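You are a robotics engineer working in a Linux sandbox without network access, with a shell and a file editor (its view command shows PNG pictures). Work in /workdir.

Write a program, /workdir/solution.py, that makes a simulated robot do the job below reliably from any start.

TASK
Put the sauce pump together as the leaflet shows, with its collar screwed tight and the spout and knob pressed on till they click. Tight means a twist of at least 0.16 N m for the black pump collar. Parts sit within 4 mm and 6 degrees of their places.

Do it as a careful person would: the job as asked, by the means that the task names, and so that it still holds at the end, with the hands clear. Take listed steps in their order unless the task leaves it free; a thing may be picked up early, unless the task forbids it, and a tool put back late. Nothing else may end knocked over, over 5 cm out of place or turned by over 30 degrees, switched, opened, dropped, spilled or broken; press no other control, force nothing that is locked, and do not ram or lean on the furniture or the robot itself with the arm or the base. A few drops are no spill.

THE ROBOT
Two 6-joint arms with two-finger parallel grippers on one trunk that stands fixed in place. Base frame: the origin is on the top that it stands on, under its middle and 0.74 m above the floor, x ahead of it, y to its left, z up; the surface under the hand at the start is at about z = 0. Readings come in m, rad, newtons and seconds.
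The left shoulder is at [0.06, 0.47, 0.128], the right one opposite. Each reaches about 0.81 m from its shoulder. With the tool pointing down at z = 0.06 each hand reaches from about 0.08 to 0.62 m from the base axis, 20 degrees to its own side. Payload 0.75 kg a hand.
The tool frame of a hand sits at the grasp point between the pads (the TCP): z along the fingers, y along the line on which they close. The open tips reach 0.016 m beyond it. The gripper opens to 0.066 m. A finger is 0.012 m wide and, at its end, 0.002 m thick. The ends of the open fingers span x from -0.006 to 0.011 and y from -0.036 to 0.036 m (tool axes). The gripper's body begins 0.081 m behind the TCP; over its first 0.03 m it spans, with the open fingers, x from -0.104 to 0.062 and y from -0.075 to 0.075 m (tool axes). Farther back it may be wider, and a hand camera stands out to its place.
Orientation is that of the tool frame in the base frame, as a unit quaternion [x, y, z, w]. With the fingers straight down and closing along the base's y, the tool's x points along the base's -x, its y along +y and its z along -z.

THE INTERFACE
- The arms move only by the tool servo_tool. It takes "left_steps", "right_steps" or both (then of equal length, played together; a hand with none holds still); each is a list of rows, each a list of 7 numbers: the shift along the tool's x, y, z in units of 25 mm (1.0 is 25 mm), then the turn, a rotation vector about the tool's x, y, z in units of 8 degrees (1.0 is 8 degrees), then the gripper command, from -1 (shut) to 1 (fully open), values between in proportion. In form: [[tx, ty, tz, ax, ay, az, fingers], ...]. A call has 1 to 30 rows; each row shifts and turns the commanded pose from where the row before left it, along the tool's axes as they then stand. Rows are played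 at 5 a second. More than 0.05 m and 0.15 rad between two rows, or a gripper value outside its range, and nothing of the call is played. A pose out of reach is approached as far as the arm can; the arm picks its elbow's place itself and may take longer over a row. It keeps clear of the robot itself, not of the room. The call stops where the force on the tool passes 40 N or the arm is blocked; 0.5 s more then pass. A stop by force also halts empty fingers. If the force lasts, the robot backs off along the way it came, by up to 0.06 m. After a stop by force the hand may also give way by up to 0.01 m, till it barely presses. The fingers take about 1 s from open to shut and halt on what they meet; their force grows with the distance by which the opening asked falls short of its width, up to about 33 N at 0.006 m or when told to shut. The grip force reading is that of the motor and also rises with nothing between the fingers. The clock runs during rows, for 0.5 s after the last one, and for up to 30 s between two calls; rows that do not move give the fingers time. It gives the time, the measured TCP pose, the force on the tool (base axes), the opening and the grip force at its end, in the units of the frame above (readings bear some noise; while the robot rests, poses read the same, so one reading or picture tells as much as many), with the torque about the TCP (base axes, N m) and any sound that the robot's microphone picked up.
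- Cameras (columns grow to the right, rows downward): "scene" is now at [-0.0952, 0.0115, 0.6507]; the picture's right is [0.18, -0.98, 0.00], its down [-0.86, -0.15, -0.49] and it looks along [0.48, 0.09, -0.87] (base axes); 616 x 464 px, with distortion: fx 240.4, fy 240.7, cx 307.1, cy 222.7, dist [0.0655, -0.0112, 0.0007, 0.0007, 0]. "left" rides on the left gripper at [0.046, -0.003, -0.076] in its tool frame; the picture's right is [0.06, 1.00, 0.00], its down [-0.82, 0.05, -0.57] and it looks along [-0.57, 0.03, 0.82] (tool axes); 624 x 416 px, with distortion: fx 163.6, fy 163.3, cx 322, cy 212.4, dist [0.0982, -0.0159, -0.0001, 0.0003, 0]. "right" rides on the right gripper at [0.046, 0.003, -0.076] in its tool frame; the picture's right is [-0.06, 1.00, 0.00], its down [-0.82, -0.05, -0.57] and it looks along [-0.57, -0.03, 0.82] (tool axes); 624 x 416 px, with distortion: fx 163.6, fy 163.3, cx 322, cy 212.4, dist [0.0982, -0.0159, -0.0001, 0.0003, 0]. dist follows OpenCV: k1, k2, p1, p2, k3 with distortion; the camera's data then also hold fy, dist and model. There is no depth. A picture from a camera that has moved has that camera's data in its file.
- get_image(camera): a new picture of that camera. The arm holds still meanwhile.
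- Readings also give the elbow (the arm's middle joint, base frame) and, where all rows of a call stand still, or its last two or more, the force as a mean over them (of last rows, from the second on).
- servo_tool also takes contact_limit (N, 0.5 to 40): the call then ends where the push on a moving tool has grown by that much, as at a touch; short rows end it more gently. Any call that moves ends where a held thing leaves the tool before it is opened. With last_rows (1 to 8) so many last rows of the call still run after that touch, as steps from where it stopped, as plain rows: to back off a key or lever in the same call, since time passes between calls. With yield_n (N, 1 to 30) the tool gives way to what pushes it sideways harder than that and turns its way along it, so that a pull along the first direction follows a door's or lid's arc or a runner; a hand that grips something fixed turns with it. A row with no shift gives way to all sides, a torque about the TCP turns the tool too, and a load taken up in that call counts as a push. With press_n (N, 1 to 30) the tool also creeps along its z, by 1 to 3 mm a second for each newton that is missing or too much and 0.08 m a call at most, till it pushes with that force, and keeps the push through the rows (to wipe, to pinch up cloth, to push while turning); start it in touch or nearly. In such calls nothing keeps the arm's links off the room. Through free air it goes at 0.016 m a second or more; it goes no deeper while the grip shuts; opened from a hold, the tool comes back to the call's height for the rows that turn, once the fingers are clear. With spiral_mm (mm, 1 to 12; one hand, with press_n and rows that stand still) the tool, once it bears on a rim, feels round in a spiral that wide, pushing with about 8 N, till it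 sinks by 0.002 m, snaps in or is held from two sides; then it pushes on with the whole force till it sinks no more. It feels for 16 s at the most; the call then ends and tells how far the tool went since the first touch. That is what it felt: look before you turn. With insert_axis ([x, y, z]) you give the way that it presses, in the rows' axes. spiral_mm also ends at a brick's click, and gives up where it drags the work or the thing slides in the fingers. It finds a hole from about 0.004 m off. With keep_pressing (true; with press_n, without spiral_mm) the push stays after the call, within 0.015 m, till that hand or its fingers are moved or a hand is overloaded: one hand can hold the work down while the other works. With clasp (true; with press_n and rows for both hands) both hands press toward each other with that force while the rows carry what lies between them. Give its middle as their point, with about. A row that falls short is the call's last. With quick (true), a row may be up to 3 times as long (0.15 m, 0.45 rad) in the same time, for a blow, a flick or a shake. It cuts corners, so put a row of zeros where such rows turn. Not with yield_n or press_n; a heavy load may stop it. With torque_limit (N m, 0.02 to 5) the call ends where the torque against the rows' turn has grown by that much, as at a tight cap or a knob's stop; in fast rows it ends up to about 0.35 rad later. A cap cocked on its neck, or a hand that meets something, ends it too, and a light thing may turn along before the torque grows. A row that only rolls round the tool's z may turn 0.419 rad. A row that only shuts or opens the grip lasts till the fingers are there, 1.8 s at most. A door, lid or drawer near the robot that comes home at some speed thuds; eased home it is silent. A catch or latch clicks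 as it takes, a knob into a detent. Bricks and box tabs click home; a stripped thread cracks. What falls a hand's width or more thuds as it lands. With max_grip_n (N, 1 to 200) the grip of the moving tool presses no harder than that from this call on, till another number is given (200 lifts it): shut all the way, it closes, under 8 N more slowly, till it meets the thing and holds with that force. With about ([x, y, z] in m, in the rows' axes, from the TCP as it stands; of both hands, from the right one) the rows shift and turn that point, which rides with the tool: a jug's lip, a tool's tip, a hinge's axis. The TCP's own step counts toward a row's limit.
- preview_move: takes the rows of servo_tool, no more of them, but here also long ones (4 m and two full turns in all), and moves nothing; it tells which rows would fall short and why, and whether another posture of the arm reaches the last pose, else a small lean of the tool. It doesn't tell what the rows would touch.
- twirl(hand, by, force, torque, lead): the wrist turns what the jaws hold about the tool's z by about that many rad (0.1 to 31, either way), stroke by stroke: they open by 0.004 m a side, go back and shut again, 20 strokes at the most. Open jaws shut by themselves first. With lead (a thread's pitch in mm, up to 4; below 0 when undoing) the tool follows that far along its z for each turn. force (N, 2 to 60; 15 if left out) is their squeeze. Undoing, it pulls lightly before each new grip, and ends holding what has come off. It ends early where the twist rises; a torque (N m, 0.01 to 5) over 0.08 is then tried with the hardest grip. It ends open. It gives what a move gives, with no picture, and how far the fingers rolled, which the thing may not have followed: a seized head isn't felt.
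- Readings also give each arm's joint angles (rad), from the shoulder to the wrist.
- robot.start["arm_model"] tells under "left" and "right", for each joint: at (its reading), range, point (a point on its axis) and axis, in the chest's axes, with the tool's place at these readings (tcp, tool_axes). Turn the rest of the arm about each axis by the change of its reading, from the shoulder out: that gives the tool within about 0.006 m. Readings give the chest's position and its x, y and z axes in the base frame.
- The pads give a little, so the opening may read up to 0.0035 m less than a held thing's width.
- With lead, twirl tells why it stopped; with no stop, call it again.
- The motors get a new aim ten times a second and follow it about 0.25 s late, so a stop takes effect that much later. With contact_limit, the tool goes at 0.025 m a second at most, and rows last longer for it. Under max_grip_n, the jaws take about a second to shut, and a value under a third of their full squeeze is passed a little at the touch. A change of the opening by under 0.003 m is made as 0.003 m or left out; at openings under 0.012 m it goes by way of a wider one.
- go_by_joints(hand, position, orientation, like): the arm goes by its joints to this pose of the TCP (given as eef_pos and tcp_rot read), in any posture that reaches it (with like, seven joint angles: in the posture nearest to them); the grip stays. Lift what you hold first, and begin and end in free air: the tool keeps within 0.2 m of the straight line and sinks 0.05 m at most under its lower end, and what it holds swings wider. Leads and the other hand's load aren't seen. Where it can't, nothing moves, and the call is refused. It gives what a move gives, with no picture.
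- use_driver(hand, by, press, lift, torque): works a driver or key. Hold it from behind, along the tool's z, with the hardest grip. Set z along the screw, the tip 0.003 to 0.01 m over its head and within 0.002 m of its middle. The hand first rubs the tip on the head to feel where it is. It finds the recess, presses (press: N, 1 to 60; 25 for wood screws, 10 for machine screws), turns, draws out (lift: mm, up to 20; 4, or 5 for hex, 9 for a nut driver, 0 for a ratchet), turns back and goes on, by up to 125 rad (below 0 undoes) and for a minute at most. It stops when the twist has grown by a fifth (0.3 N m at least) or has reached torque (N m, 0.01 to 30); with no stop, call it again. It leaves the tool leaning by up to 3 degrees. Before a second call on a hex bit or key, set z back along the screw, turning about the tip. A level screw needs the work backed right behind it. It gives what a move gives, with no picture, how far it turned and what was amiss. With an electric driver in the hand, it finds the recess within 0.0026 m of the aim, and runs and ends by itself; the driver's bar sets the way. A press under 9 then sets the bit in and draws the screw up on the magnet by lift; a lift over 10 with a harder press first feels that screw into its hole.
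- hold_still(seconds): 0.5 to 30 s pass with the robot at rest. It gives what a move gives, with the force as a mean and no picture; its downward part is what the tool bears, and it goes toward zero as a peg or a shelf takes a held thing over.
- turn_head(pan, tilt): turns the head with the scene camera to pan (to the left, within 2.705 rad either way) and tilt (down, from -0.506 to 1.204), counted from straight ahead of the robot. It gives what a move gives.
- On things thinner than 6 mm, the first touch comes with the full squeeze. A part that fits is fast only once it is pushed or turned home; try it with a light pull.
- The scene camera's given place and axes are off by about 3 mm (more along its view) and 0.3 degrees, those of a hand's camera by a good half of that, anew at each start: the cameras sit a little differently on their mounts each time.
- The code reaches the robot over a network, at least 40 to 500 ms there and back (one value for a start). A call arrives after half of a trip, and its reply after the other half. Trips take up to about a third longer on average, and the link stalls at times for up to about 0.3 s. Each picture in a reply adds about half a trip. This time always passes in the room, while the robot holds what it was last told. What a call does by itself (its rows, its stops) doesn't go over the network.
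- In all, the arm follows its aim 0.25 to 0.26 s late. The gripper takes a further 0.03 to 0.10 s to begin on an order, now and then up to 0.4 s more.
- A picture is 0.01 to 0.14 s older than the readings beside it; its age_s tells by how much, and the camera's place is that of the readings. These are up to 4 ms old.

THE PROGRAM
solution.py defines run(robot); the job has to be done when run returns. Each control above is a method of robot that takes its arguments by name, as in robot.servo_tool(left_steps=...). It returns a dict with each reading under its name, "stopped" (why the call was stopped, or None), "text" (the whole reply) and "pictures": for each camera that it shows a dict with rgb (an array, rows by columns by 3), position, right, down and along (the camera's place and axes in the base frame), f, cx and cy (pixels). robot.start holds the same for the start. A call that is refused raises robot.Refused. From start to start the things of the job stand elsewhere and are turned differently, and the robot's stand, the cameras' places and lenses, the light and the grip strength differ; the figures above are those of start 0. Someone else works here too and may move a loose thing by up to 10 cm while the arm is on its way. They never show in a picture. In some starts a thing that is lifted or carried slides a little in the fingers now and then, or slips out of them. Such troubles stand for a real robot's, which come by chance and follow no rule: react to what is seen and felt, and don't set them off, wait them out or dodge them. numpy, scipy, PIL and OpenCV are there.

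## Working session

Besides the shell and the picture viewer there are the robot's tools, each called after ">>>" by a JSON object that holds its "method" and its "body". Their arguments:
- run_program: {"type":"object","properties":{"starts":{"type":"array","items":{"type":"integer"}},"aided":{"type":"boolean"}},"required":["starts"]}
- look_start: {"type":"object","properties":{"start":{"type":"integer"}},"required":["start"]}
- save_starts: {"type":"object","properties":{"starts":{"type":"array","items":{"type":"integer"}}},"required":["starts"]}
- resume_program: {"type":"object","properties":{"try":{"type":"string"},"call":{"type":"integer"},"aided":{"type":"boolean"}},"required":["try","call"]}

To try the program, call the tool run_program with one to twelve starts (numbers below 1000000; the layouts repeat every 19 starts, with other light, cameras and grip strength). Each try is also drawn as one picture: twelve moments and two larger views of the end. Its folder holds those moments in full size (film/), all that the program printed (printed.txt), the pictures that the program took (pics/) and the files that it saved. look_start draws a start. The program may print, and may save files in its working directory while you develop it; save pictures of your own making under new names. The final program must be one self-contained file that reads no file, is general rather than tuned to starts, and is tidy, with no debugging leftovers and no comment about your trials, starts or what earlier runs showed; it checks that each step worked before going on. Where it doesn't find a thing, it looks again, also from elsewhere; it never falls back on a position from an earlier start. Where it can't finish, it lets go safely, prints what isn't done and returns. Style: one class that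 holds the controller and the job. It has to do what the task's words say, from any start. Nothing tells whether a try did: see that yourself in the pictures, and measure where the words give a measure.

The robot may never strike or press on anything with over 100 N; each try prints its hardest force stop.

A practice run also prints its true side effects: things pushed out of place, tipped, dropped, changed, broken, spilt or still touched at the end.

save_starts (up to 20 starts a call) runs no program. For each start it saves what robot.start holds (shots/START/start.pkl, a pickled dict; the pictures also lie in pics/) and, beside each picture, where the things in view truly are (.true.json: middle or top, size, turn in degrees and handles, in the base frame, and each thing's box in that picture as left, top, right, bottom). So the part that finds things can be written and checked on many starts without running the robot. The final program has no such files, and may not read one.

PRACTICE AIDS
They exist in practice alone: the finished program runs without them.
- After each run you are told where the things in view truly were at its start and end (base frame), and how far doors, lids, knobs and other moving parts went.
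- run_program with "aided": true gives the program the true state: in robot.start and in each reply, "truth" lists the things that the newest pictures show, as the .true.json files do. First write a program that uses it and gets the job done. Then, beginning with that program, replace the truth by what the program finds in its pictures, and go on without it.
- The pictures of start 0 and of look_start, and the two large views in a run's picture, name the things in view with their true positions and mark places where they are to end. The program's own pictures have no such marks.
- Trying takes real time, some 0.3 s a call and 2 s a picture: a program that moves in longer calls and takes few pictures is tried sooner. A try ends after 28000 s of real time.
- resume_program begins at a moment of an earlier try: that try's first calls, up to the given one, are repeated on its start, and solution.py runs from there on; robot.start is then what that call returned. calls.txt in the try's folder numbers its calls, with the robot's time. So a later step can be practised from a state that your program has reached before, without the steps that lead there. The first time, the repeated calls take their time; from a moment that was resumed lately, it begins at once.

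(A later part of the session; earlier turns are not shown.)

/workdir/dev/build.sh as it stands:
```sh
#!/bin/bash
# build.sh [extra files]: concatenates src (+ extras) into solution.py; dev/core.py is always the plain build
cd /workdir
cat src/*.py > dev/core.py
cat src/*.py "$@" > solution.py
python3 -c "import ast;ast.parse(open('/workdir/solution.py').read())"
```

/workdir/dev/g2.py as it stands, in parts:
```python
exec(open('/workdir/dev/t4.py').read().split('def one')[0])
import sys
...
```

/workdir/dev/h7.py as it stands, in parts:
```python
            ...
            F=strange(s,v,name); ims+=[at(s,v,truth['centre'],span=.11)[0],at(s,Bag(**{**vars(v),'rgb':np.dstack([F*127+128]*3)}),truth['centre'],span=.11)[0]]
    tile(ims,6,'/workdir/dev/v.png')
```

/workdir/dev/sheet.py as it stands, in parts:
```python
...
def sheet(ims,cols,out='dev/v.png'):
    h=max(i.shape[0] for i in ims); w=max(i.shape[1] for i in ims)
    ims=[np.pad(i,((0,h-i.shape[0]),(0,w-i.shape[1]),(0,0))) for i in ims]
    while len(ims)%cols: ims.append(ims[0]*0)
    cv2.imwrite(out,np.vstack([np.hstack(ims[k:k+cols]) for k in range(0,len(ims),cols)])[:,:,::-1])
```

>>> {"method": "run_program", "body": {"starts": [104,105,106,107,108,109,110,111,112,113,114,115]}}

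```text
start 104: the program ran to its end; ended at 1240 s after 608 calls; force stops 0; side effects: none; picture: runs/046_start104/film.png
truly, at the start (base frame, m): steel sauce well middle [0.069, -0.277, 0.048], turned -1.0 degrees; pump body middle [-0.05, -0.223, 0.057], turned -98.0 degrees; pump lid middle [0.323, -0.109, 0.012], turned 78.0 degrees; pump plunger middle [0.127, 0.171, 0.078], turned 72.0 degrees; black pump collar middle [0.026, 0.162, 0.01], turned -154.0 degrees; pump spout middle [0.155, 0.254, 0.05], turned 72.0 degrees; red pump knob middle [0.207, -0.025, 0.014], turned 32.0 degrees; pump parts holder middle [0.137, 0.199, 0.026], turned 72.0 degrees
truly, at the end (base frame, m): steel sauce well middle [0.069, -0.276, 0.048], turned -1.0 degrees; pump body middle [0.07, -0.276, 0.069], turned 177.0 degrees; pump lid middle [0.07, -0.276, 0.1], turned 178.0 degrees; pump plunger middle [0.101, -0.277, 0.098], turned 54.0 degrees; black pump collar middle [0.101, -0.277, 0.122], turned 114.0 degrees; pump spout middle [0.002, -0.273, 0.128], turned 178.0 degrees; red pump knob middle [0.101, -0.277, 0.172], turned 38.0 degrees
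Setback: the lid is not where it was expected
Setback: the plunger has slid in the fingers
Setback: the plunger has slid in the fingers
The pump is assembled.

start 105: the program ran to its end; ended at 969 s after 481 calls; force stops 0; side effects: none; picture: runs/046_start105/film.png
truly, at the start (base frame, m): steel sauce well middle [0.434, 0.018, 0.048], turned -151.0 degrees; pump body middle [0.25, 0.077, 0.057], turned 55.0 degrees; pump lid middle [0.404, 0.236, 0.012], turned -14.0 degrees; pump plunger middle [0.436, -0.138, 0.078], turned -69.0 degrees; black pump collar middle [0.297, -0.022, 0.01], turned -122.0 degrees; pump spout middle [0.468, -0.219, 0.05], turned -69.0 degrees; red pump knob middle [0.414, -0.32, 0.014], turned 160.0 degrees; pump parts holder middle [0.447, -0.166, 0.026], turned -69.0 degrees; leaflet middle [0.647, 0.057, 0.133], turned -88.0 degrees
truly, at the end (base frame, m): steel sauce well middle [0.434, 0.018, 0.048], turned -152.0 degrees; pump body middle [0.435, 0.018, 0.069], turned 28.0 degrees; pump lid middle [0.435, 0.018, 0.1], turned 28.0 degrees; pump plunger middle [0.408, 0.004, 0.098], turned -66.0 degrees; black pump collar middle [0.408, 0.004, 0.122], turned -130.0 degrees; pump spout middle [0.495, 0.05, 0.128], turned 29.0 degrees; red pump knob middle [0.408, 0.004, 0.172], turned 170.0 degrees
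The pump is assembled.

start 106: the program ran to its end; ended at 971 s after 464 calls; force stops 0; side effects: none; picture: runs/046_start106/film.png
truly, at the start (base frame, m): steel sauce well middle [0.389, 0.021, 0.048], turned -30.0 degrees; pump body middle [0.463, 0.316, 0.057], turned 174.0 degrees; pump lid middle [0.244, 0.268, 0.012], turned -41.0 degrees; pump plunger middle [0.36, -0.169, 0.078], turned -96.0 degrees; black pump collar middle [0.431, 0.232, 0.01], turned 140.0 degrees; pump spout middle [0.351, -0.255, 0.05], turned -96.0 degrees; red pump knob middle [0.241, -0.116, 0.014], turned -59.0 degrees; pump parts holder middle [0.357, -0.198, 0.026], turned -96.0 degrees; leaflet middle [0.65, 0.064, 0.133], turned -93.0 degrees
truly, at the end (base frame, m): steel sauce well middle [0.389, 0.021, 0.048], turned -30.0 degrees; pump body middle [0.39, 0.02, 0.069], turned -30.0 degrees; pump lid middle [0.389, 0.02, 0.1], turned -30.0 degrees; pump plunger middle [0.363, 0.036, 0.098], turned -78.0 degrees; black pump collar middle [0.363, 0.035, 0.122], turned 119.0 degrees; pump spout middle [0.449, -0.014, 0.128], turned -29.0 degrees; red pump knob middle [0.363, 0.036, 0.172], turned -35.0 degrees; pump parts holder middle [0.357, -0.198, 0.026], turned -96.0 degrees
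Setback: the lid is not where it was expected
The pump is assembled.

start 107: the program ran to its end; ended at 1094 s after 539 calls; force stops 0; side effects: none; picture: runs/046_start107/film.png
truly, at the start (base frame, m): steel sauce well middle [0.314, 0.105, 0.048], turned 74.0 degrees; pump body middle [0.463, 0.215, 0.057], turned -74.0 degrees; pump lid middle [0.267, 0.344, 0.012], turned 110.0 degrees; pump plunger middle [0.326, -0.087, 0.078], turned -71.0 degrees; black pump collar middle [0.239, -0.24, 0.01], turned 114.0 degrees; pump spout middle [0.354, -0.169, 0.05], turned -71.0 degrees; red pump knob middle [0.129, 0.035, 0.014], turned 146.0 degrees; pump parts holder middle [0.336, -0.115, 0.026], turned -71.0 degrees; leaflet middle [0.624, 0.035, 0.133], turned -89.0 degrees
truly, at the end (base frame, m): steel sauce well middle [0.314, 0.105, 0.048], turned 74.0 degrees; pump body middle [0.315, 0.104, 0.069], turned -106.0 degrees; pump lid middle [0.315, 0.105, 0.1], turned -107.0 degrees; pump plunger middle [0.324, 0.134, 0.098], turned -49.0 degrees; black pump collar middle [0.324, 0.134, 0.122], turned -167.0 degrees; pump spout middle [0.296, 0.039, 0.128], turned -107.0 degrees; red pump knob middle [0.324, 0.134, 0.172], turned 178.0 degrees
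Setback: the collar is not where it was expected
Setback: the spout has slid in the fingers
Setback: the spout has slid in the fingers
The pump is assembled.

start 108: the program ran to its end; ended at 807 s after 440 calls; force stops 0; side effects: none; picture: runs/046_start108/film.png
truly, at the start (base frame, m): steel sauce well middle [0.208, 0.078, 0.048], turned -17.0 degrees; pump body middle [0.363, 0.017, 0.057], turned -89.0 degrees; pump lid middle [0.327, 0.342, 0.012], turned -101.0 degrees; pump plunger middle [0.487, -0.132, 0.078], turned -87.0 degrees; black pump collar middle [0.339, -0.24, 0.01], turned 165.0 degrees; pump spout middle [0.492, -0.219, 0.05], turned -87.0 degrees; red pump knob middle [0.167, -0.188, 0.014], turned 48.0 degrees; pump parts holder middle [0.489, -0.162, 0.026], turned -87.0 degrees; leaflet middle [0.59, 0.192, 0.133], turned -89.0 degrees
truly, at the end (base frame, m): steel sauce well middle [0.208, 0.078, 0.048], turned -17.0 degrees; pump body middle [0.207, 0.078, 0.069], turned 162.0 degrees; pump lid middle [0.208, 0.078, 0.1], turned 163.0 degrees; pump plunger middle [0.237, 0.068, 0.098], turned -45.0 degrees; black pump collar middle [0.237, 0.068, 0.122], turned 159.0 degrees; pump spout middle [0.142, 0.097, 0.128], turned 165.0 degrees; red pump knob middle [0.237, 0.068, 0.172], turned 67.0 degrees
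The pump is assembled.

start 109: the program ran to its end; ended at 885 s after 434 calls; force stops 0; side effects: none; picture: runs/046_start109/film.png
truly, at the start (base frame, m): steel sauce well middle [0.217, -0.046, 0.048], turned -67.0 degrees; pump body middle [0.381, 0.079, 0.057], turned 50.0 degrees; pump lid middle [0.224, 0.238, 0.012], turned -89.0 degrees; pump plunger middle [0.443, -0.056, 0.078], turned -72.0 degrees; black pump collar middle [0.356, -0.248, 0.01], turned 152.0 degrees; pump spout middle [0.47, -0.139, 0.05], turned -72.0 degrees; red pump knob middle [0.131, -0.21, 0.014], turned -167.0 degrees; pump parts holder middle [0.452, -0.085, 0.026], turned -72.0 degrees; leaflet middle [0.65, 0.068, 0.133], turned -95.0 degrees
truly, at the end (base frame, m): steel sauce well middle [0.217, -0.046, 0.048], turned -67.0 degrees; pump body middle [0.218, -0.047, 0.069], turned -68.0 degrees; pump lid middle [0.217, -0.046, 0.1], turned -68.0 degrees; pump plunger middle [0.206, -0.018, 0.098], turned -51.0 degrees; black pump collar middle [0.206, -0.018, 0.122], turned 159.0 degrees; pump spout middle [0.244, -0.11, 0.128], turned -66.0 degrees; red pump knob middle [0.206, -0.018, 0.172], turned -157.0 degrees
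The pump is assembled.

start 110: the program ran to its end; ended at 1033 s after 468 calls; force stops 0; side effects: none; picture: runs/046_start110/film.png
truly, at the start (base frame, m): steel sauce well middle [0.343, 0.003, 0.048], turned -6.0 degrees; pump body middle [0.429, 0.286, 0.057], turned -41.0 degrees; pump lid middle [0.18, 0.168, 0.012], turned -165.0 degrees; pump plunger middle [0.296, -0.253, 0.078], turned -79.0 degrees; black pump collar middle [0.256, -0.126, 0.01], turned 159.0 degrees; pump spout middle [0.313, -0.339, 0.05], turned -79.0 degrees; red pump knob middle [0.325, -0.145, 0.014], turned -10.0 degrees; pump parts holder middle [0.302, -0.283, 0.026], turned -79.0 degrees; leaflet middle [0.602, -0.019, 0.133], turned -103.0 degrees
truly, at the end (base frame, m): steel sauce well middle [0.343, 0.002, 0.048], turned -6.0 degrees; pump body middle [0.343, 0.002, 0.069], turned -7.0 degrees; pump lid middle [0.343, 0.002, 0.1], turned -7.0 degrees; pump plunger middle [0.312, 0.005, 0.098], turned -73.0 degrees; black pump collar middle [0.312, 0.005, 0.122], turned -172.0 degrees; pump spout middle [0.411, -0.005, 0.128], turned -5.0 degrees; red pump knob middle [0.312, 0.005, 0.172], turned -12.0 degrees; pump parts holder middle [0.301, -0.284, 0.026], turned -79.0 degrees
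The pump is assembled.

start 111: the program ran to its end; ended at 873 s after 458 calls; force stops 0; side effects: none; picture: runs/046_start111/film.png
truly, at the start (base frame, m): steel sauce well middle [0.266, -0.025, 0.048], turned -45.0 degrees; pump body middle [0.386, 0.163, 0.057], turned -35.0 degrees; pump lid middle [0.152, 0.198, 0.012], turned -81.0 degrees; pump plunger middle [0.361, -0.298, 0.078], turned -80.0 degrees; black pump collar middle [0.26, -0.184, 0.01], turned -35.0 degrees; pump spout middle [0.376, -0.384, 0.05], turned -80.0 degrees; red pump knob middle [0.348, -0.198, 0.014], turned -116.0 degrees; pump parts holder middle [0.366, -0.327, 0.026], turned -80.0 degrees; leaflet middle [0.575, -0.175, 0.133], turned -88.0 degrees
truly, at the end (base frame, m): steel sauce well middle [0.266, -0.025, 0.048], turned -46.0 degrees; pump body middle [0.266, -0.025, 0.069], turned -47.0 degrees; pump lid middle [0.266, -0.024, 0.1], turned -46.0 degrees; pump plunger middle [0.245, -0.001, 0.098], turned -29.0 degrees; black pump collar middle [0.245, -0.002, 0.122], turned 23.0 degrees; pump spout middle [0.312, -0.075, 0.128], turned -48.0 degrees; red pump knob middle [0.245, -0.001, 0.172], turned -136.0 degrees; pump parts holder middle [0.365, -0.327, 0.026], turned -81.0 degrees
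Setback: the plunger has slipped out of the fingers
The pump is assembled.

start 112: the program ran to its end; ended at 886 s after 448 calls; force stops 0; side effects: none; picture: runs/046_start112/film.png
truly, at the start (base frame, m): steel sauce well middle [0.312, 0.019, 0.048], turned 129.0 degrees; pump body middle [0.432, 0.195, 0.057], turned 94.0 degrees; pump lid middle [0.236, 0.253, 0.012], turned -110.0 degrees; pump plunger middle [0.46, -0.119, 0.078], turned -82.0 degrees; black pump collar middle [0.306, -0.254, 0.01], turned 140.0 degrees; pump spout middle [0.472, -0.205, 0.05], turned -82.0 degrees; red pump knob middle [0.174, -0.007, 0.014], turned -28.0 degrees; pump parts holder middle [0.464, -0.148, 0.026], turned -82.0 degrees; leaflet middle [0.644, -0.066, 0.133], turned -97.0 degrees
truly, at the end (base frame, m): steel sauce well middle [0.312, 0.019, 0.048], turned 129.0 degrees; pump body middle [0.313, 0.019, 0.069], turned -51.0 degrees; pump lid middle [0.313, 0.019, 0.1], turned -51.0 degrees; pump plunger middle [0.294, 0.043, 0.098], turned -52.0 degrees; black pump collar middle [0.294, 0.043, 0.122], turned 126.0 degrees; pump spout middle [0.356, -0.035, 0.128], turned -52.0 degrees; red pump knob middle [0.294, 0.043, 0.172], turned -29.0 degrees
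The pump is assembled.

start 113: the program ran to its end; ended at 1093 s after 539 calls; force stops 1, the hardest at 120 N; side effects: none; picture: runs/046_start113/film.png
truly, at the start (base frame, m): steel sauce well middle [0.255, -0.006, 0.048], turned -95.0 degrees; pump body middle [0.4, 0.258, 0.057], turned 86.0 degrees; pump lid middle [0.209, 0.231, 0.012], turned 51.0 degrees; pump plunger middle [0.365, -0.19, 0.078], turned -100.0 degrees; black pump collar middle [0.358, -0.05, 0.01], turned 83.0 degrees; pump spout middle [0.35, -0.276, 0.05], turned -100.0 degrees; red pump knob middle [0.47, -0.361, 0.014], turned -20.0 degrees; pump parts holder middle [0.36, -0.219, 0.026], turned -100.0 degrees; leaflet middle [0.597, -0.038, 0.133], turned -87.0 degrees
truly, at the end (base frame, m): steel sauce well middle [0.258, -0.004, 0.048], turned -97.0 degrees; pump body middle [0.258, -0.004, 0.069], turned 81.0 degrees; pump lid middle [0.258, -0.004, 0.1], turned 82.0 degrees; pump plunger middle [0.253, -0.034, 0.098], turned -79.0 degrees; black pump collar middle [0.253, -0.034, 0.122], turned -14.0 degrees; pump spout middle [0.268, 0.064, 0.128], turned 81.0 degrees; red pump knob middle [0.253, -0.034, 0.172], turned 54.0 degrees; pump parts holder middle [0.36, -0.22, 0.026], turned -100.0 degrees
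Setback: the lid has slid in the fingers
Setback: the plunger has slid too far in the fingers
The pump is assembled.

start 114: the program ran to its end; ended at 908 s after 439 calls; force stops 0; side effects: none; picture: runs/046_start114/film.png
truly, at the start (base frame, m): steel sauce well middle [0.333, -0.055, 0.048], turned -63.0 degrees; pump body middle [0.161, -0.003, 0.057], turned -69.0 degrees; pump lid middle [0.41, 0.203, 0.012], turned -144.0 degrees; pump plunger middle [0.469, -0.223, 0.078], turned -85.0 degrees; black pump collar middle [0.475, 0.015, 0.01], turned 88.0 degrees; pump spout middle [0.476, -0.31, 0.05], turned -85.0 degrees; red pump knob middle [0.322, -0.214, 0.014], turned 143.0 degrees; leaflet middle [0.638, -0.052, 0.133], turned -92.0 degrees; end fork middle [0.23, -1.038, 0.016], turned -90.0 degrees; thumb screw holder middle [0.14, -0.985, 0.009], turned -90.0 degrees; pump parts holder middle [0.471, -0.253, 0.026], turned -85.0 degrees
truly, at the end (base frame, m): steel sauce well middle [0.333, -0.054, 0.048], turned -63.0 degrees; pump body middle [0.333, -0.053, 0.069], turned -64.0 degrees; pump lid middle [0.333, -0.053, 0.1], turned -63.0 degrees; pump plunger middle [0.319, -0.025, 0.098], turned -65.0 degrees; black pump collar middle [0.319, -0.026, 0.122], turned 98.0 degrees; pump spout middle [0.362, -0.115, 0.128], turned -64.0 degrees; red pump knob middle [0.319, -0.025, 0.172], turned 122.0 degrees; pump parts holder middle [0.471, -0.254, 0.026], turned -85.0 degrees
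The pump is assembled.

start 115: the program ran to its end; ended at 1035 s after 473 calls; force stops 0; side effects: none; picture: runs/046_start115/film.png
truly, at the start (base frame, m): steel sauce well middle [0.204, -0.043, 0.048], turned 78.0 degrees; pump body middle [0.44, 0.164, 0.057], turned 164.0 degrees; pump lid middle [0.176, 0.174, 0.012], turned 158.0 degrees; pump plunger middle [0.478, -0.255, 0.078], turned -111.0 degrees; black pump collar middle [0.226, -0.184, 0.01], turned -142.0 degrees; pump spout middle [0.447, -0.337, 0.05], turned -111.0 degrees; red pump knob middle [0.325, -0.012, 0.014], turned 33.0 degrees; leaflet middle [0.625, 0.028, 0.133], turned -90.0 degrees; end fork middle [0.23, -1.038, 0.016], turned -90.0 degrees; thumb screw holder middle [0.14, -0.985, 0.009], turned -90.0 degrees
truly, at the end (base frame, m): steel sauce well middle [0.204, -0.042, 0.048], turned 78.0 degrees; pump body middle [0.205, -0.041, 0.069], turned -103.0 degrees; pump lid middle [0.205, -0.041, 0.1], turned -102.0 degrees; pump plunger middle [0.211, -0.011, 0.098], turned -58.0 degrees; black pump collar middle [0.212, -0.011, 0.122], turned -171.0 degrees; pump spout middle [0.189, -0.108, 0.128], turned -103.0 degrees; red pump knob middle [0.211, -0.011, 0.172], turned -50.0 degrees; pump parts holder middle [0.467, -0.283, 0.026], turned -111.0 degrees
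Setback: the knob is not where it was expected
The pump is assembled.
```

```bash
cd /workdir; cp solution.py dev/solution_046.py; ls runs/046_start113 runs/046_start113/film; grep -n -i "stop\|force" runs/046_start113/calls.txt | head; sed -n 1,6p runs/046_start113/calls.txt | cut -c1-300; cat runs/046_start113/printed.txt | head -20
```

```text
runs/046_start113:
calls.txt
film
film.png
pics
printed.txt
solution.py

runs/046_start113/film:
00_0s.png
01_61s.png
02_120s.png
03_183s.png
04_259s.png
05_372s.png
06_506s.png
07_601s.png
08_684s.png
09_845s.png
10_993s.png
11_1093s.png
1 1.2 s go_by_joints
2 5.7 s servo_tool
3 6.7 s go_by_joints
4 10.9 s servo_tool
5 12.3 s turn_head
6 12.6 s get_image
Setback: the lid has slid in the fingers
Setback: the plunger has slid too far in the fingers
The pump is assembled.
```

View /workdir/runs/046_start113/film.png

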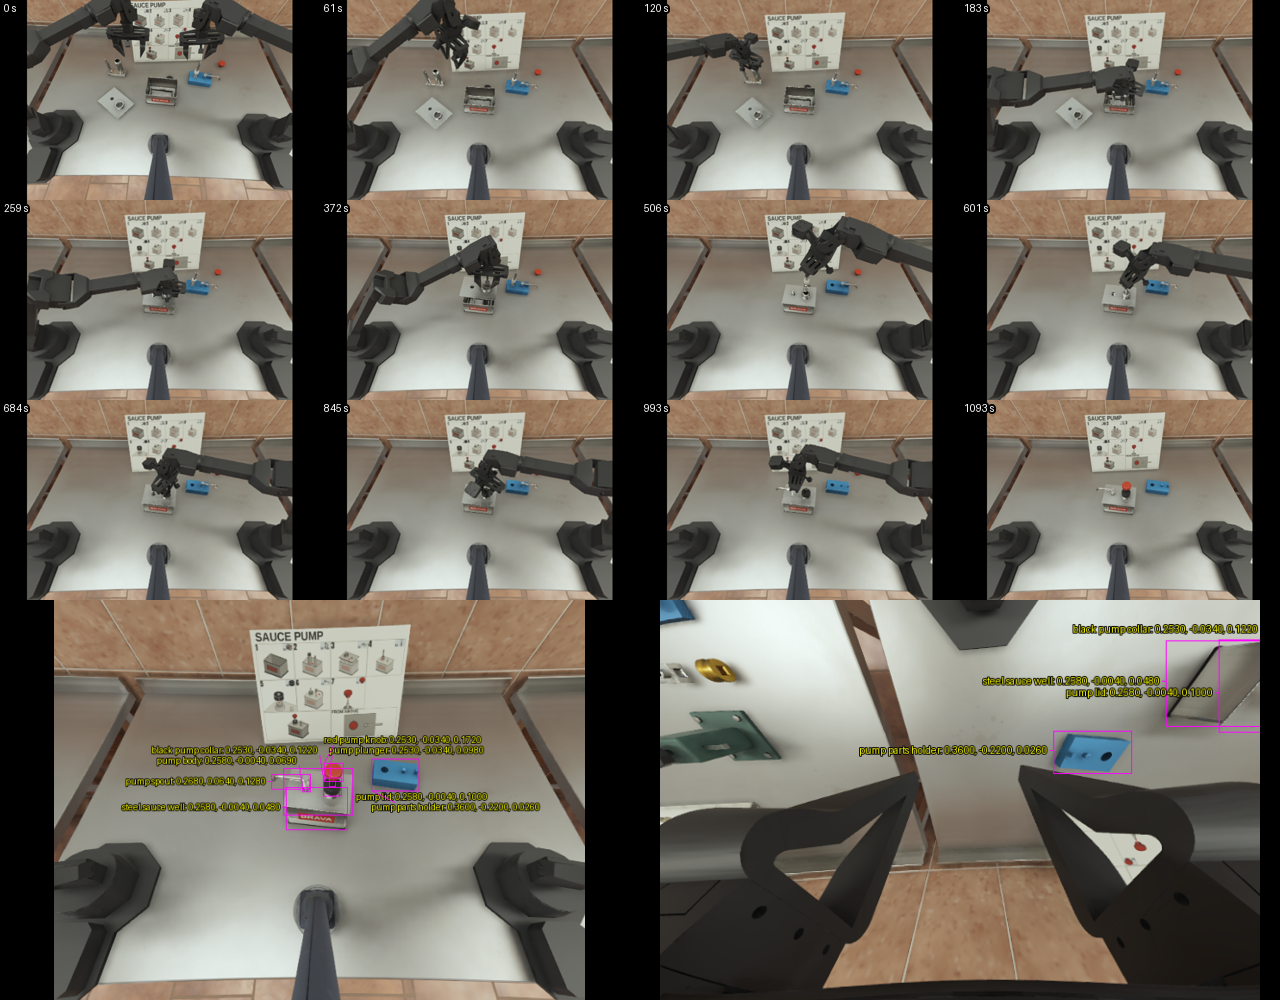

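```bash
cd /workdir; dev/build.sh dev/tools.py dev/dbg.py dev/x2.py; cat dev/x2.py; ls runs/046_start113/pics | wc -l; ls runs/046_start113/pics | head -5
```

```text
def run(robot):
    s=Dbg(robot)
    try: s.assemble()
    except Exception as e: s.say(traceback.format_exc()); print('CRASH',repr(e))
    s.say('END',[(NAMES[t['name']],t['centre'],t['yaw'],t['tilt']) for t in s.robot.last.get('truth',[])])
232
000_left.json
000_left.png
000_right.json
000_right.png
000_scene.json
```

>>> {"method": "run_program", "body": {"starts": [113], "aided": true}}

```text
start 113: the program ran to its end; ended at 972 s after 458 calls; force stops 0; side effects: none; picture: runs/047_start113/film.png
truly, at the start (base frame, m): steel sauce well middle [0.255, -0.006, 0.048], turned -95.0 degrees; pump body middle [0.4, 0.258, 0.057], turned 86.0 degrees; pump lid middle [0.209, 0.231, 0.012], turned 51.0 degrees; pump plunger middle [0.365, -0.19, 0.078], turned -100.0 degrees; black pump collar middle [0.358, -0.05, 0.01], turned 83.0 degrees; pump spout middle [0.35, -0.276, 0.05], turned -100.0 degrees; red pump knob middle [0.47, -0.361, 0.014], turned -20.0 degrees; pump parts holder middle [0.36, -0.219, 0.026], turned -100.0 degrees; leaflet middle [0.597, -0.038, 0.133], turned -87.0 degrees
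truly, at the end (base frame, m): steel sauce well middle [0.255, -0.005, 0.048], turned -95.0 degrees; pump body middle [0.254, -0.005, 0.069], turned 84.0 degrees; pump lid middle [0.255, -0.006, 0.1], turned 85.0 degrees; pump plunger middle [0.252, -0.036, 0.098], turned -80.0 degrees; black pump collar middle [0.251, -0.036, 0.122], turned -20.0 degrees; pump spout middle [0.261, 0.063, 0.128], turned 84.0 degrees; red pump knob middle [0.252, -0.036, 0.172], turned 45.0 degrees; pump parts holder middle [0.36, -0.219, 0.026], turned -100.0 degrees
The pump is assembled.
```

```bash
cd /workdir; cp dev/solution_22tries.py solution.py; grep -v "None stops so far" runs/047_start113/log.txt | grep ">>\|!!" | cut -c1-260
```

```text
407   870     >> servo_tool None heard: snap
453   958     >> servo_tool None heard: snap
```

```bash
cd /workdir; R=runs/046_start113; python3 - <<'EOF'
import re,glob
calls=[l.split() for l in open('/workdir/runs/046_start113/calls.txt')]
pics={int(p.split('/')[-1][:3]):p.split('_')[-1][0] for p in glob.glob('/workdir/runs/046_start113/pics/*.png')}
print(' '.join('%s%s@%.0f'%(c[0],{'servo_tool':'s','get_image':'I','go_by_joints':'G'}.get(c[3],c[3])+pics.get(int(c[0]),''),float(c[1])) for c in calls[60:300]))
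EOF
cat dev/sheet.py; cat $R/pics/000_left.json | head -c 900
```

```text
61s@165 62s@167 63I@167 64s@169 65s@171 66s@172 67s@173 68s@175 69s@177 70s@178 71s@180 72s@181 73s@183 74s@184 75I@185 76s@188 77s@190 78s@193 79I@193 80I@194 81sl@199 82I@200 83s@202 84I@203 85s@205 86s@206 87I@207 88s@210 89s@212 90I@212 91s@218 92I@219 93I@220 94s@223 95sl@224 96s@226 97I@226 98s@229 99s@230 100sl@231 101ss@233 102s@234 103sl@236 104I@236 105sl@239 106s@240 107s@242 108s@244 109sl@245 110s@247 111s@248 112Il@249 113s@251 114s@252 115sl@254 116ss@256 117s@257 118s@259 119s@260 120Il@261 121s@263 122s@266 123s@269 124I@269 125I@271 126G@273 127s@274 128Il@275 129s@278 130I@278 131s@281 132s@282 133I@283 134s@286 135s@288 136s@291 137Il@291 138s@294 139I@294 140I@295 141s@298 142s@299 143s@301 144I@301 145s@304 146sl@305 147s@307 148s@308 149s@310 150sl@312 151Is@312 152s@314 153s@316 154sl@317 155s@319 156sl@321 157s@322 158s@324 159Il@324 160s@326 161s@332 162s@338 163s@343 164sl@348 165s@354 166sl@359 167ss@361 168s@365 169I@365 170s@369 171Il@369 172s@371 173I@371 174I@372 175s@375 176s@376 177s@378 178I@378 179sl@380 180s@382 181s@383 182s@385 183s@386 184s@388 185I@388 186s@390 187sl@392 188s@393 189s@394 190s@396 191s@398 192s@399 193s@401 194s@403 195s@404 196I@405 197s@407 198s@408 199sl@410 200s@411 201ss@413 202s@415 203sl@416 204Is@417 205s@419 206s@422 207s@424 208Il@424 209I@426 210s@435 211s@439 212I@439 213s@443 214I@444 215sl@447 216s@448 217I@449 218s@452 219I@452 220s@456 221s@458 222I@459 223s@463 224s@465 225s@467 226s@470 227sl@473 228I@473 229s@478 230I@479 231s@483 232I@483 233s@487 234s@488 235I@488 236sl@491 237I@492 238s@496 239s@498 240Il@498 241ss@504 242I@504 243I@506 244sr@508 245s@510 246sr@512 247I@512 248s@514 249s@516 250sr@517 251s@519 252sr@521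 253s@522 254s@524 255sr@525 256s@527 257s@528 258s@530 259s@532 260s@533 261s@535 262ss@536 263s@538 264sr@540 265s@541 266sr@543 267s@544 268s@546 269sr@548 270s@549 271sr@551 272s@552 273s@554 274s@556 275sr@557 276s@559 277sr@560 278Is@561 279s@563 280s@566 281s@568 282Ir@569 283I@570 284s@580 285I@580 286s@583 287I@583 288s@586 289s@587 290I@587 291s@590 292s@592 293I@593 294s@601 295I@602 296I@603 297s@605 298s@607 299s@608 300I@609
import pickle,sys,cv2,numpy as np
def pics(run):
    st,log=pickle.load(open(run+'/log.pkl','rb'))
    return [(k.get('tag',''),c,p) for n,k,o in log for c,p in o.get('pictures',{}).items()]
def sheet(ims,cols,out='dev/v.png'):
    h=max(i.shape[0] for i in ims); w=max(i.shape[1] for i in ims)
    ims=[np.pad(i,((0,h-i.shape[0]),(0,w-i.shape[1]),(0,0))) for i in ims]
    while len(ims)%cols: ims.append(ims[0]*0)
    cv2.imwrite(out,np.vstack([np.hstack(ims[k:k+cols]) for k in range(0,len(ims),cols)])[:,:,::-1])
{"position": [0.2859, 0.1135, 0.305], "right": [-0.0546, 0.9984, 0.014], "down": [0.8229, 0.037, 0.567], "along": [0.5655, 0.0425, -0.8236], "f": 163.6, "cx": 322.0, "cy": 212.4, "fy": 163.3, "dist": [0.0982, -0.0159, -0.0001, 0.0003, 0], "model": "radial", "age_s": 0.103}
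```

```bash
cd /workdir; R=runs/046_start113; ls $R/pics/*.png | sed 's/.*\///; s/.png//' | tr '\n' ' '; echo; grep -c get_image $R/calls.txt; grep -n go_by $R/calls.txt
```

```text
000_left 000_right 000_scene 008_scene 011_scene 015_left 018_left 020_left 025_right 028_right 030_right 034_scene 037_left 039_left 043_left 047_left 050_left 051_scene 055_left 081_left 095_left 100_left 101_scene 103_left 105_left 109_left 112_left 115_left 116_scene 120_left 128_left 137_left 146_left 150_left 151_scene 154_left 156_left 159_left 164_left 166_left 167_scene 171_left 179_left 187_left 199_left 201_scene 203_left 204_scene 208_left 215_left 227_left 236_left 240_left 241_scene 244_right 246_right 250_right 252_right 255_right 262_scene 264_right 266_right 269_right 271_right 275_right 277_right 278_scene 282_right 314_right 319_right 320_scene 322_right 324_right 327_right 330_right 333_right 334_scene 338_right 344_right 352_right 359_right 363_right 364_scene 366_right 368_right 371_right 391_right 412_right 433_right 454_right 475_right 487_right 488_scene 491_right 493_right 496_right 499_right 502_right 503_scene 507_right 519_right 523_right 525_right 541_right 542_scene 544_right 546_right 549_right 552_right 554_right 555_scene 559_right 566_right 570_right 572_right 584_right 
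113
1:1 1.2 s go_by_joints
3:3 6.7 s go_by_joints
126:126 273.1 s go_by_joints
```

```bash
cd /workdir; cat > dev/pv.py <<'EOF'
"""pv.py RUN lo hi: the program's own pictures between two calls"""
import sys,glob,cv2,numpy as np
sys.path.insert(0,'/workdir/dev')
from sheet import sheet
run,lo,hi=sys.argv[1],int(sys.argv[2]),int(sys.argv[3])
calls=[l.split() for l in open(run+'/calls.txt') if 'get_image' in l]; pics=sorted(glob.glob(run+'/pics/*.png'))[3:]
ims=[]
for c,p in zip(calls,pics):
    if lo<=int(c[0])<=hi:
        im=cv2.imread(p)[:,:,::-1]; im=im[20:340,112:512] if 'scene' not in p else im[70:310,160:460]
        im=cv2.resize(im,(520,416),interpolation=cv2.INTER_CUBIC); cv2.putText(im,'%s @%s'%(c[0],c[1]),(8,24),0,.8,(255,255,0),2); ims.append(im)
sheet(ims,3,'/workdir/dev/v.png')
EOF
python3 dev/pv.py runs/046_start113 87 140
```

```text
(no output)
```

View /workdir/dev/v.png

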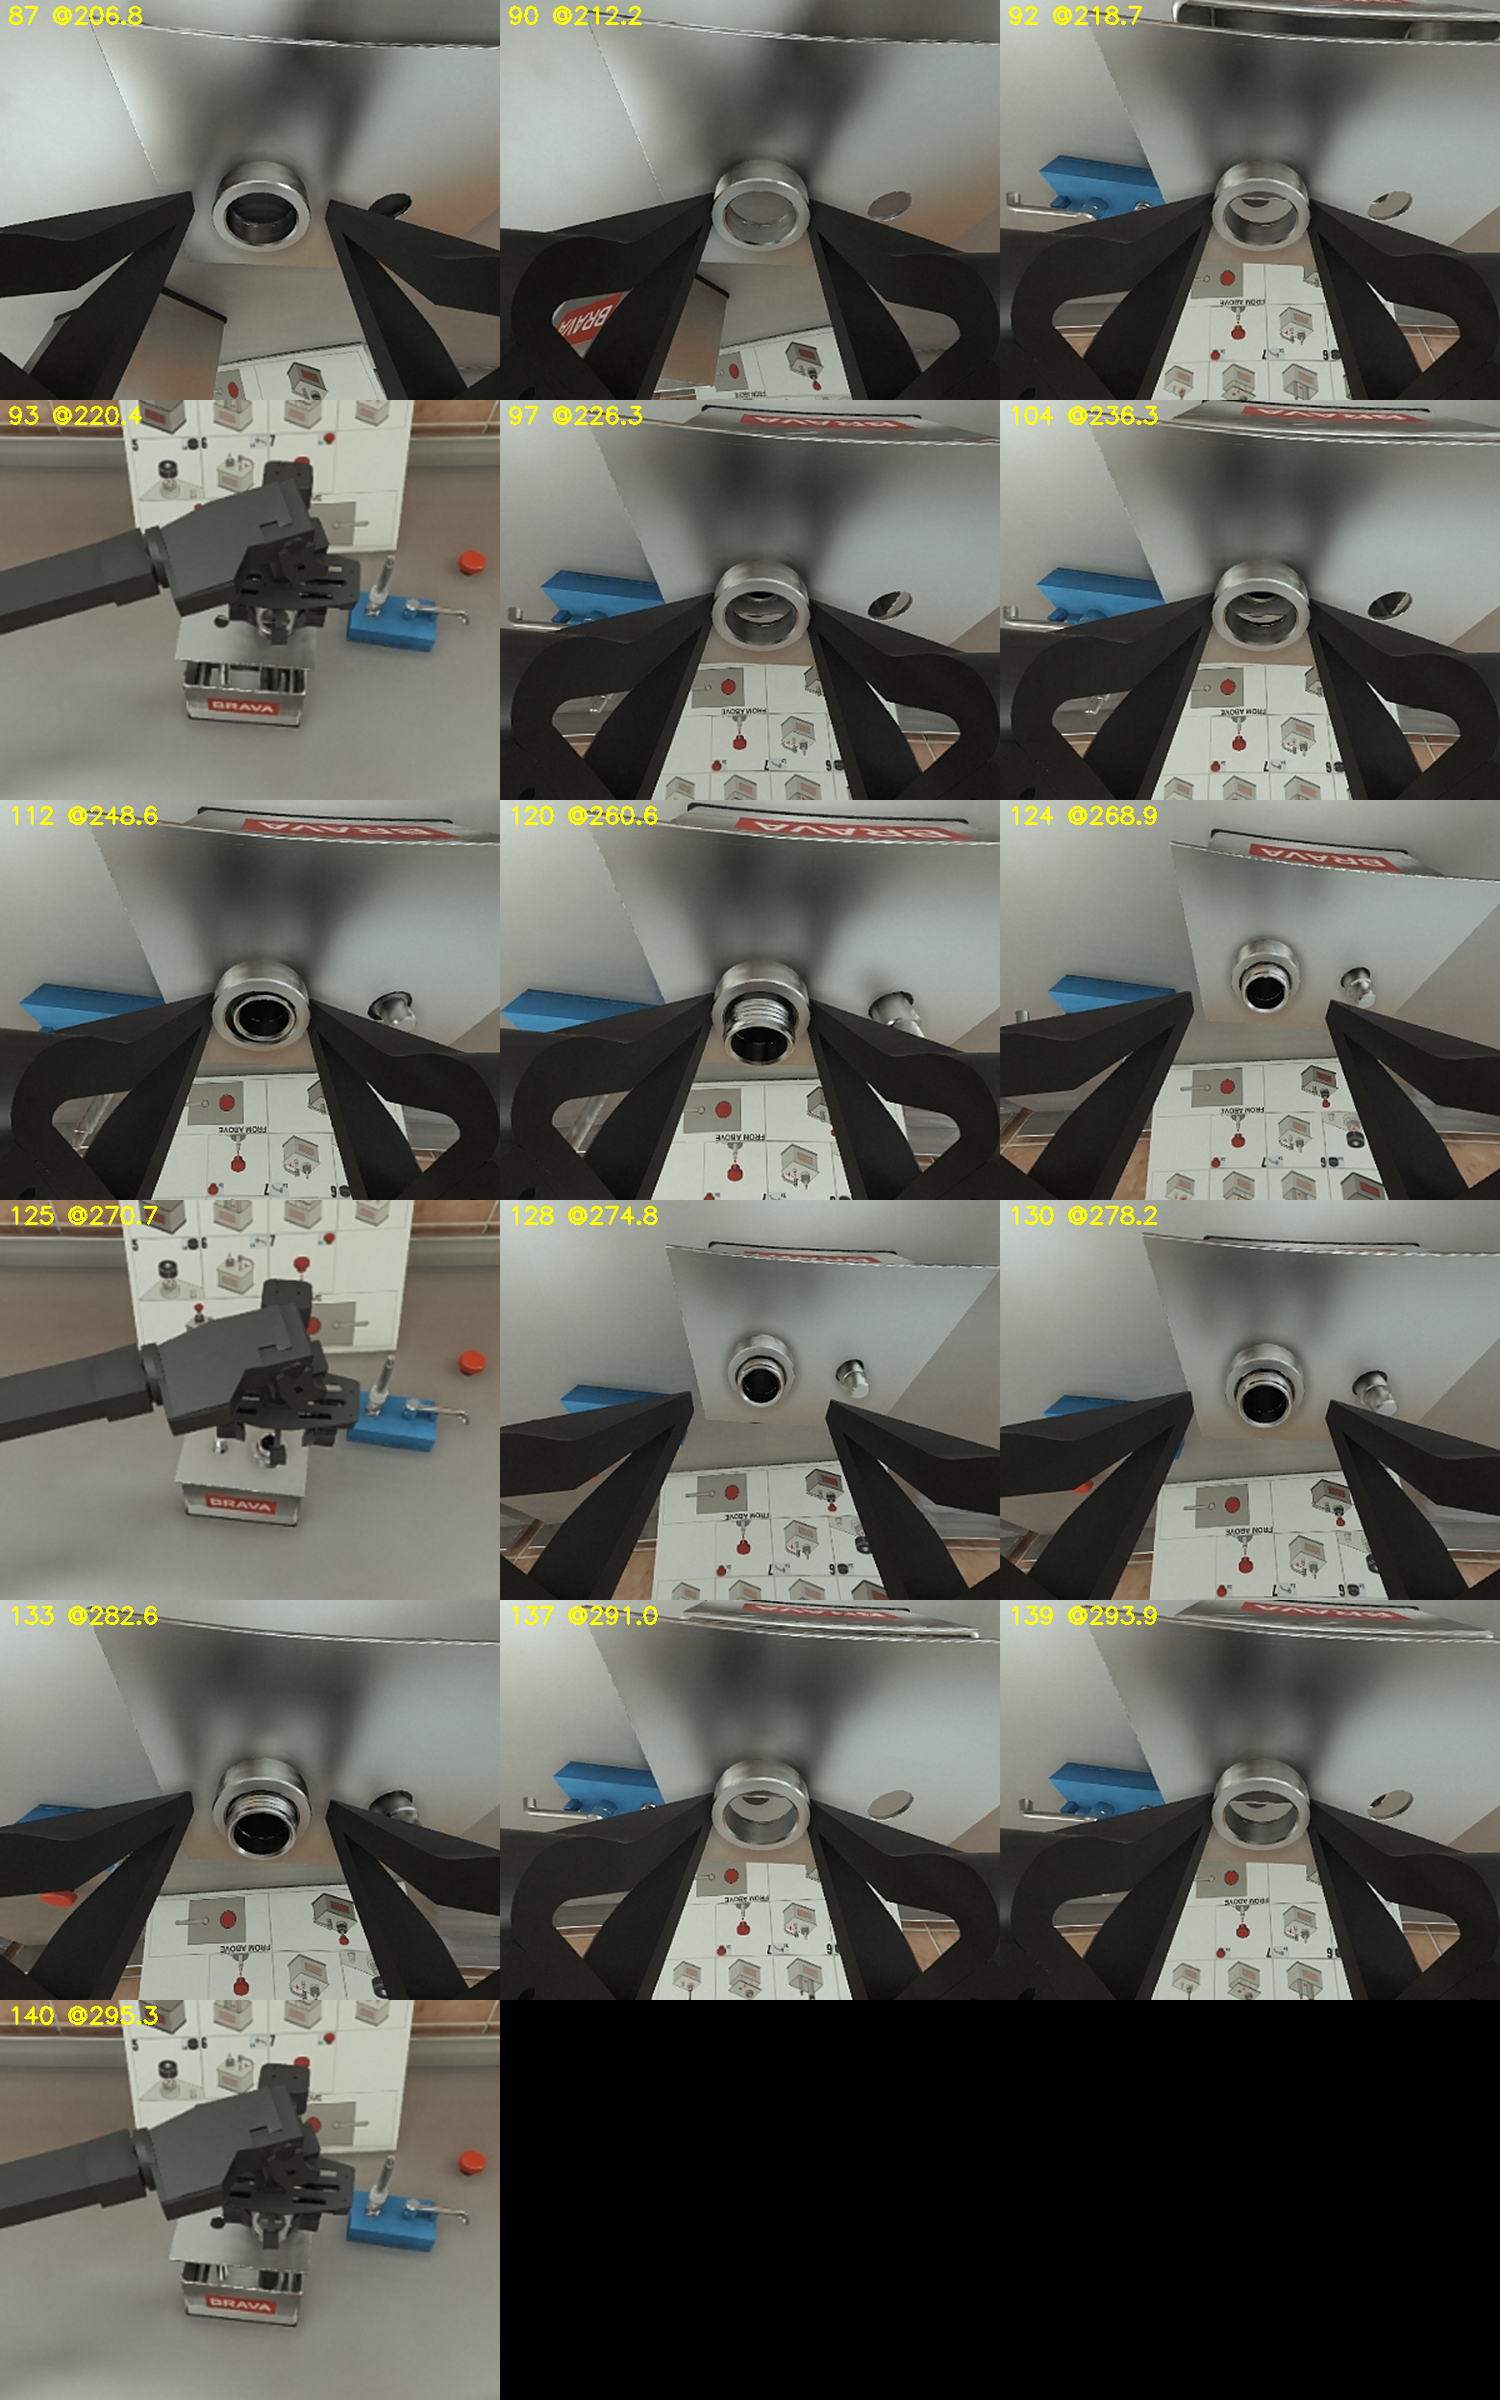

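```bash
cd /workdir; cat > dev/probe.py <<'EOF'
def run(robot):
    r=robot.start
    print(r.get('stopped'), {k:r[k] for k in r if k.startswith('left_') and k[5:] in('eef_pos','tcp_rot','contact_force','torque','gripper_width','gripper_force')})
    print([l for l in r.get('text','').split('\n') if l.strip() and not l.startswith(('left_','right_','time_s','chest','head pan'))])
    print([(t['name'],t['centre'],t['yaw'],t['tilt']) for t in r.get('truth',[]) if any(k in t['name'] for k in('well','body','lid'))])
EOF
cp dev/probe.py solution.py; sed -n 110,123p runs/046_start113/calls.txt
```

```text
110 246.7 s servo_tool
111 248.3 s servo_tool
112 248.6 s get_image
113 250.9 s servo_tool
114 252.3 s servo_tool
115 254.0 s servo_tool
116 255.6 s servo_tool
117 257.2 s servo_tool
118 258.8 s servo_tool
119 260.4 s servo_tool
120 260.6 s get_image
121 263.3 s servo_tool
122 266.1 s servo_tool
123 268.7 s servo_tool
```

>>> {"method": "resume_program", "body": {"try": "046_start113", "call": 115, "aided": true}}

```text
start 113: the program ran to its end; ended at 254 s after 0 calls; force stops 0; side effects: sp lid is still touched; picture: runs/048_start113/film.png
truly, at the start (base frame, m): steel sauce well middle [0.255, -0.006, 0.048], turned -95.0 degrees; pump body middle [0.4, 0.258, 0.057], turned 86.0 degrees; pump lid middle [0.209, 0.231, 0.012], turned 51.0 degrees; pump plunger middle [0.365, -0.19, 0.078], turned -100.0 degrees; black pump collar middle [0.358, -0.05, 0.01], turned 83.0 degrees; pump spout middle [0.35, -0.276, 0.05], turned -100.0 degrees; red pump knob middle [0.47, -0.361, 0.014], turned -20.0 degrees; pump parts holder middle [0.36, -0.219, 0.026], turned -100.0 degrees; leaflet middle [0.597, -0.038, 0.133], turned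 -87.0 degrees
truly, at the end (base frame, m): steel sauce well middle [0.255, -0.006, 0.048], turned -95.0 degrees; pump body middle [0.254, -0.006, 0.069], turned 85.0 degrees; pump lid middle [0.255, -0.005, 0.112], turned 85.0 degrees; pump plunger middle [0.365, -0.19, 0.078], turned -100.0 degrees; black pump collar middle [0.358, -0.05, 0.01], turned 83.0 degrees; pump spout middle [0.35, -0.276, 0.05], turned -100.0 degrees; red pump knob middle [0.47, -0.361, 0.014], turned -20.0 degrees; pump parts holder middle [0.36, -0.219, 0.026], turned -100.0 degrees; leaflet middle [0.597, -0.038, 0.133], turned -87.0 degrees
None {'left_eef_pos': [0.2459, -0.0447, 0.1327], 'left_tcp_rot': [0.049, 0.987, -0.019, 0.15], 'left_contact_force': [2.9, -9.9, 0.1], 'left_torque': [0.07, 0.11, 0.03], 'left_gripper_width': 0.0435, 'left_gripper_force': 32.5}
["left joints allow a turn about the tool's z of: [4.189, -1.745]"]
[('steel sauce well', [0.255, -0.006, 0.048], -95.0, 0), ('pump body', [0.254, -0.006, 0.069], 85.0, 0), ('pump lid', [0.255, -0.005, 0.112], 85.0, 0)]
```

>>> {"method": "resume_program", "body": {"try": "046_start113", "call": 117, "aided": true}}

```text
start 113: the program ran to its end; ended at 257 s after 0 calls; force stops 0; side effects: sp lid is still touched; picture: runs/049_start113/film.png
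truly, at the start (base frame, m): steel sauce well middle [0.255, -0.006, 0.048], turned -95.0 degrees; pump body middle [0.4, 0.258, 0.057], turned 86.0 degrees; pump lid middle [0.209, 0.231, 0.012], turned 51.0 degrees; pump plunger middle [0.365, -0.19, 0.078], turned -100.0 degrees; black pump collar middle [0.358, -0.05, 0.01], turned 83.0 degrees; pump spout middle [0.35, -0.276, 0.05], turned -100.0 degrees; red pump knob middle [0.47, -0.361, 0.014], turned -20.0 degrees; pump parts holder middle [0.36, -0.219, 0.026], turned -100.0 degrees; leaflet middle [0.597, -0.038, 0.133], turned -87.0 degrees
truly, at the end (base frame, m): steel sauce well middle [0.255, -0.006, 0.048], turned -95.0 degrees; pump body middle [0.254, -0.006, 0.069], turned 85.0 degrees; pump lid middle [0.254, -0.006, 0.101], turned 85.0 degrees; pump plunger middle [0.365, -0.19, 0.078], turned -100.0 degrees; black pump collar middle [0.358, -0.05, 0.01], turned 83.0 degrees; pump spout middle [0.35, -0.276, 0.05], turned -100.0 degrees; red pump knob middle [0.47, -0.361, 0.014], turned -20.0 degrees; pump parts holder middle [0.36, -0.219, 0.026], turned -100.0 degrees; leaflet middle [0.597, -0.038, 0.133], turned -87.0 degrees
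None {'left_eef_pos': [0.2448, -0.0455, 0.1216], 'left_tcp_rot': [0.049, 0.988, -0.017, 0.148], 'left_contact_force': [-0.8, 5.4, -1.0], 'left_torque': [-0.22, 0.05, -0.03], 'left_gripper_width': 0.0435, 'left_gripper_force': 32.5}
["left joints allow a turn about the tool's z of: [4.189, -1.745]"]
[('steel sauce well', [0.255, -0.006, 0.048], -95.0, 0), ('pump body', [0.254, -0.006, 0.069], 85.0, 0), ('pump lid', [0.254, -0.006, 0.101], 85.0, 0)]
```

>>> {"method": "resume_program", "body": {"try": "046_start113", "call": 118, "aided": true}}

```text
start 113: the program ran to its end; ended at 259 s after 0 calls; force stops 0; side effects: sp lid is still touched; picture: runs/050_start113/film.png
truly, at the start (base frame, m): steel sauce well middle [0.255, -0.006, 0.048], turned -95.0 degrees; pump body middle [0.4, 0.258, 0.057], turned 86.0 degrees; pump lid middle [0.209, 0.231, 0.012], turned 51.0 degrees; pump plunger middle [0.365, -0.19, 0.078], turned -100.0 degrees; black pump collar middle [0.358, -0.05, 0.01], turned 83.0 degrees; pump spout middle [0.35, -0.276, 0.05], turned -100.0 degrees; red pump knob middle [0.47, -0.361, 0.014], turned -20.0 degrees; pump parts holder middle [0.36, -0.219, 0.026], turned -100.0 degrees; leaflet middle [0.597, -0.038, 0.133], turned -87.0 degrees
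truly, at the end (base frame, m): steel sauce well middle [0.255, -0.006, 0.048], turned -95.0 degrees; pump body middle [0.254, -0.006, 0.069], turned 85.0 degrees; pump lid middle [0.254, -0.006, 0.1], turned 85.0 degrees; pump plunger middle [0.365, -0.19, 0.078], turned -100.0 degrees; black pump collar middle [0.358, -0.05, 0.01], turned 83.0 degrees; pump spout middle [0.35, -0.276, 0.05], turned -100.0 degrees; red pump knob middle [0.47, -0.361, 0.014], turned -20.0 degrees; pump parts holder middle [0.36, -0.219, 0.026], turned -100.0 degrees; leaflet middle [0.597, -0.038, 0.133], turned -87.0 degrees
None {'left_eef_pos': [0.2447, -0.0456, 0.1203], 'left_tcp_rot': [0.051, 0.987, -0.02, 0.15], 'left_contact_force': [1.0, -3.4, 5.9], 'left_torque': [0.02, 0.23, -0.01], 'left_gripper_width': 0.0435, 'left_gripper_force': 32.5}
["left joints allow a turn about the tool's z of: [4.189, -1.745]"]
[('steel sauce well', [0.255, -0.006, 0.048], -95.0, 0), ('pump body', [0.254, -0.006, 0.069], 85.0, 0), ('pump lid', [0.254, -0.006, 0.1], 85.0, 0)]
```

>>> {"method": "resume_program", "body": {"try": "046_start113", "call": 119, "aided": true}}

```text
start 113: the program ran to its end; ended at 260 s after 0 calls; force stops 0; side effects: sp lid is still touched; picture: runs/051_start113/film.png
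truly, at the start (base frame, m): steel sauce well middle [0.255, -0.006, 0.048], turned -95.0 degrees; pump body middle [0.4, 0.258, 0.057], turned 86.0 degrees; pump lid middle [0.209, 0.231, 0.012], turned 51.0 degrees; pump plunger middle [0.365, -0.19, 0.078], turned -100.0 degrees; black pump collar middle [0.358, -0.05, 0.01], turned 83.0 degrees; pump spout middle [0.35, -0.276, 0.05], turned -100.0 degrees; red pump knob middle [0.47, -0.361, 0.014], turned -20.0 degrees; pump parts holder middle [0.36, -0.219, 0.026], turned -100.0 degrees; leaflet middle [0.597, -0.038, 0.133], turned -87.0 degrees
truly, at the end (base frame, m): steel sauce well middle [0.255, -0.006, 0.048], turned -95.0 degrees; pump body middle [0.254, -0.006, 0.069], turned 85.0 degrees; pump lid middle [0.254, -0.006, 0.1], turned 85.0 degrees; pump plunger middle [0.365, -0.19, 0.078], turned -100.0 degrees; black pump collar middle [0.358, -0.05, 0.01], turned 83.0 degrees; pump spout middle [0.35, -0.276, 0.05], turned -100.0 degrees; red pump knob middle [0.47, -0.361, 0.014], turned -20.0 degrees; pump parts holder middle [0.36, -0.219, 0.026], turned -100.0 degrees; leaflet middle [0.597, -0.038, 0.133], turned -87.0 degrees
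None {'left_eef_pos': [0.2447, -0.0455, 0.1202], 'left_tcp_rot': [0.051, 0.987, -0.021, 0.15], 'left_contact_force': [0.2, -4.6, 12.2], 'left_torque': [0.47, 0.06, 0.14], 'left_gripper_width': 0.0435, 'left_gripper_force': 32.5}
["left joints allow a turn about the tool's z of: [4.189, -1.745]"]
[('steel sauce well', [0.255, -0.006, 0.048], -95.0, 0), ('pump body', [0.254, -0.006, 0.069], 85.0, 0), ('pump lid', [0.254, -0.006, 0.1], 85.0, 0)]
```

```bash
cd /workdir; cp dev/solution_22tries.py solution.py
```

```text
(no output)
```

```bash
cd /workdir; cp dev/probe.py solution.py
```

```text
(no output)
```

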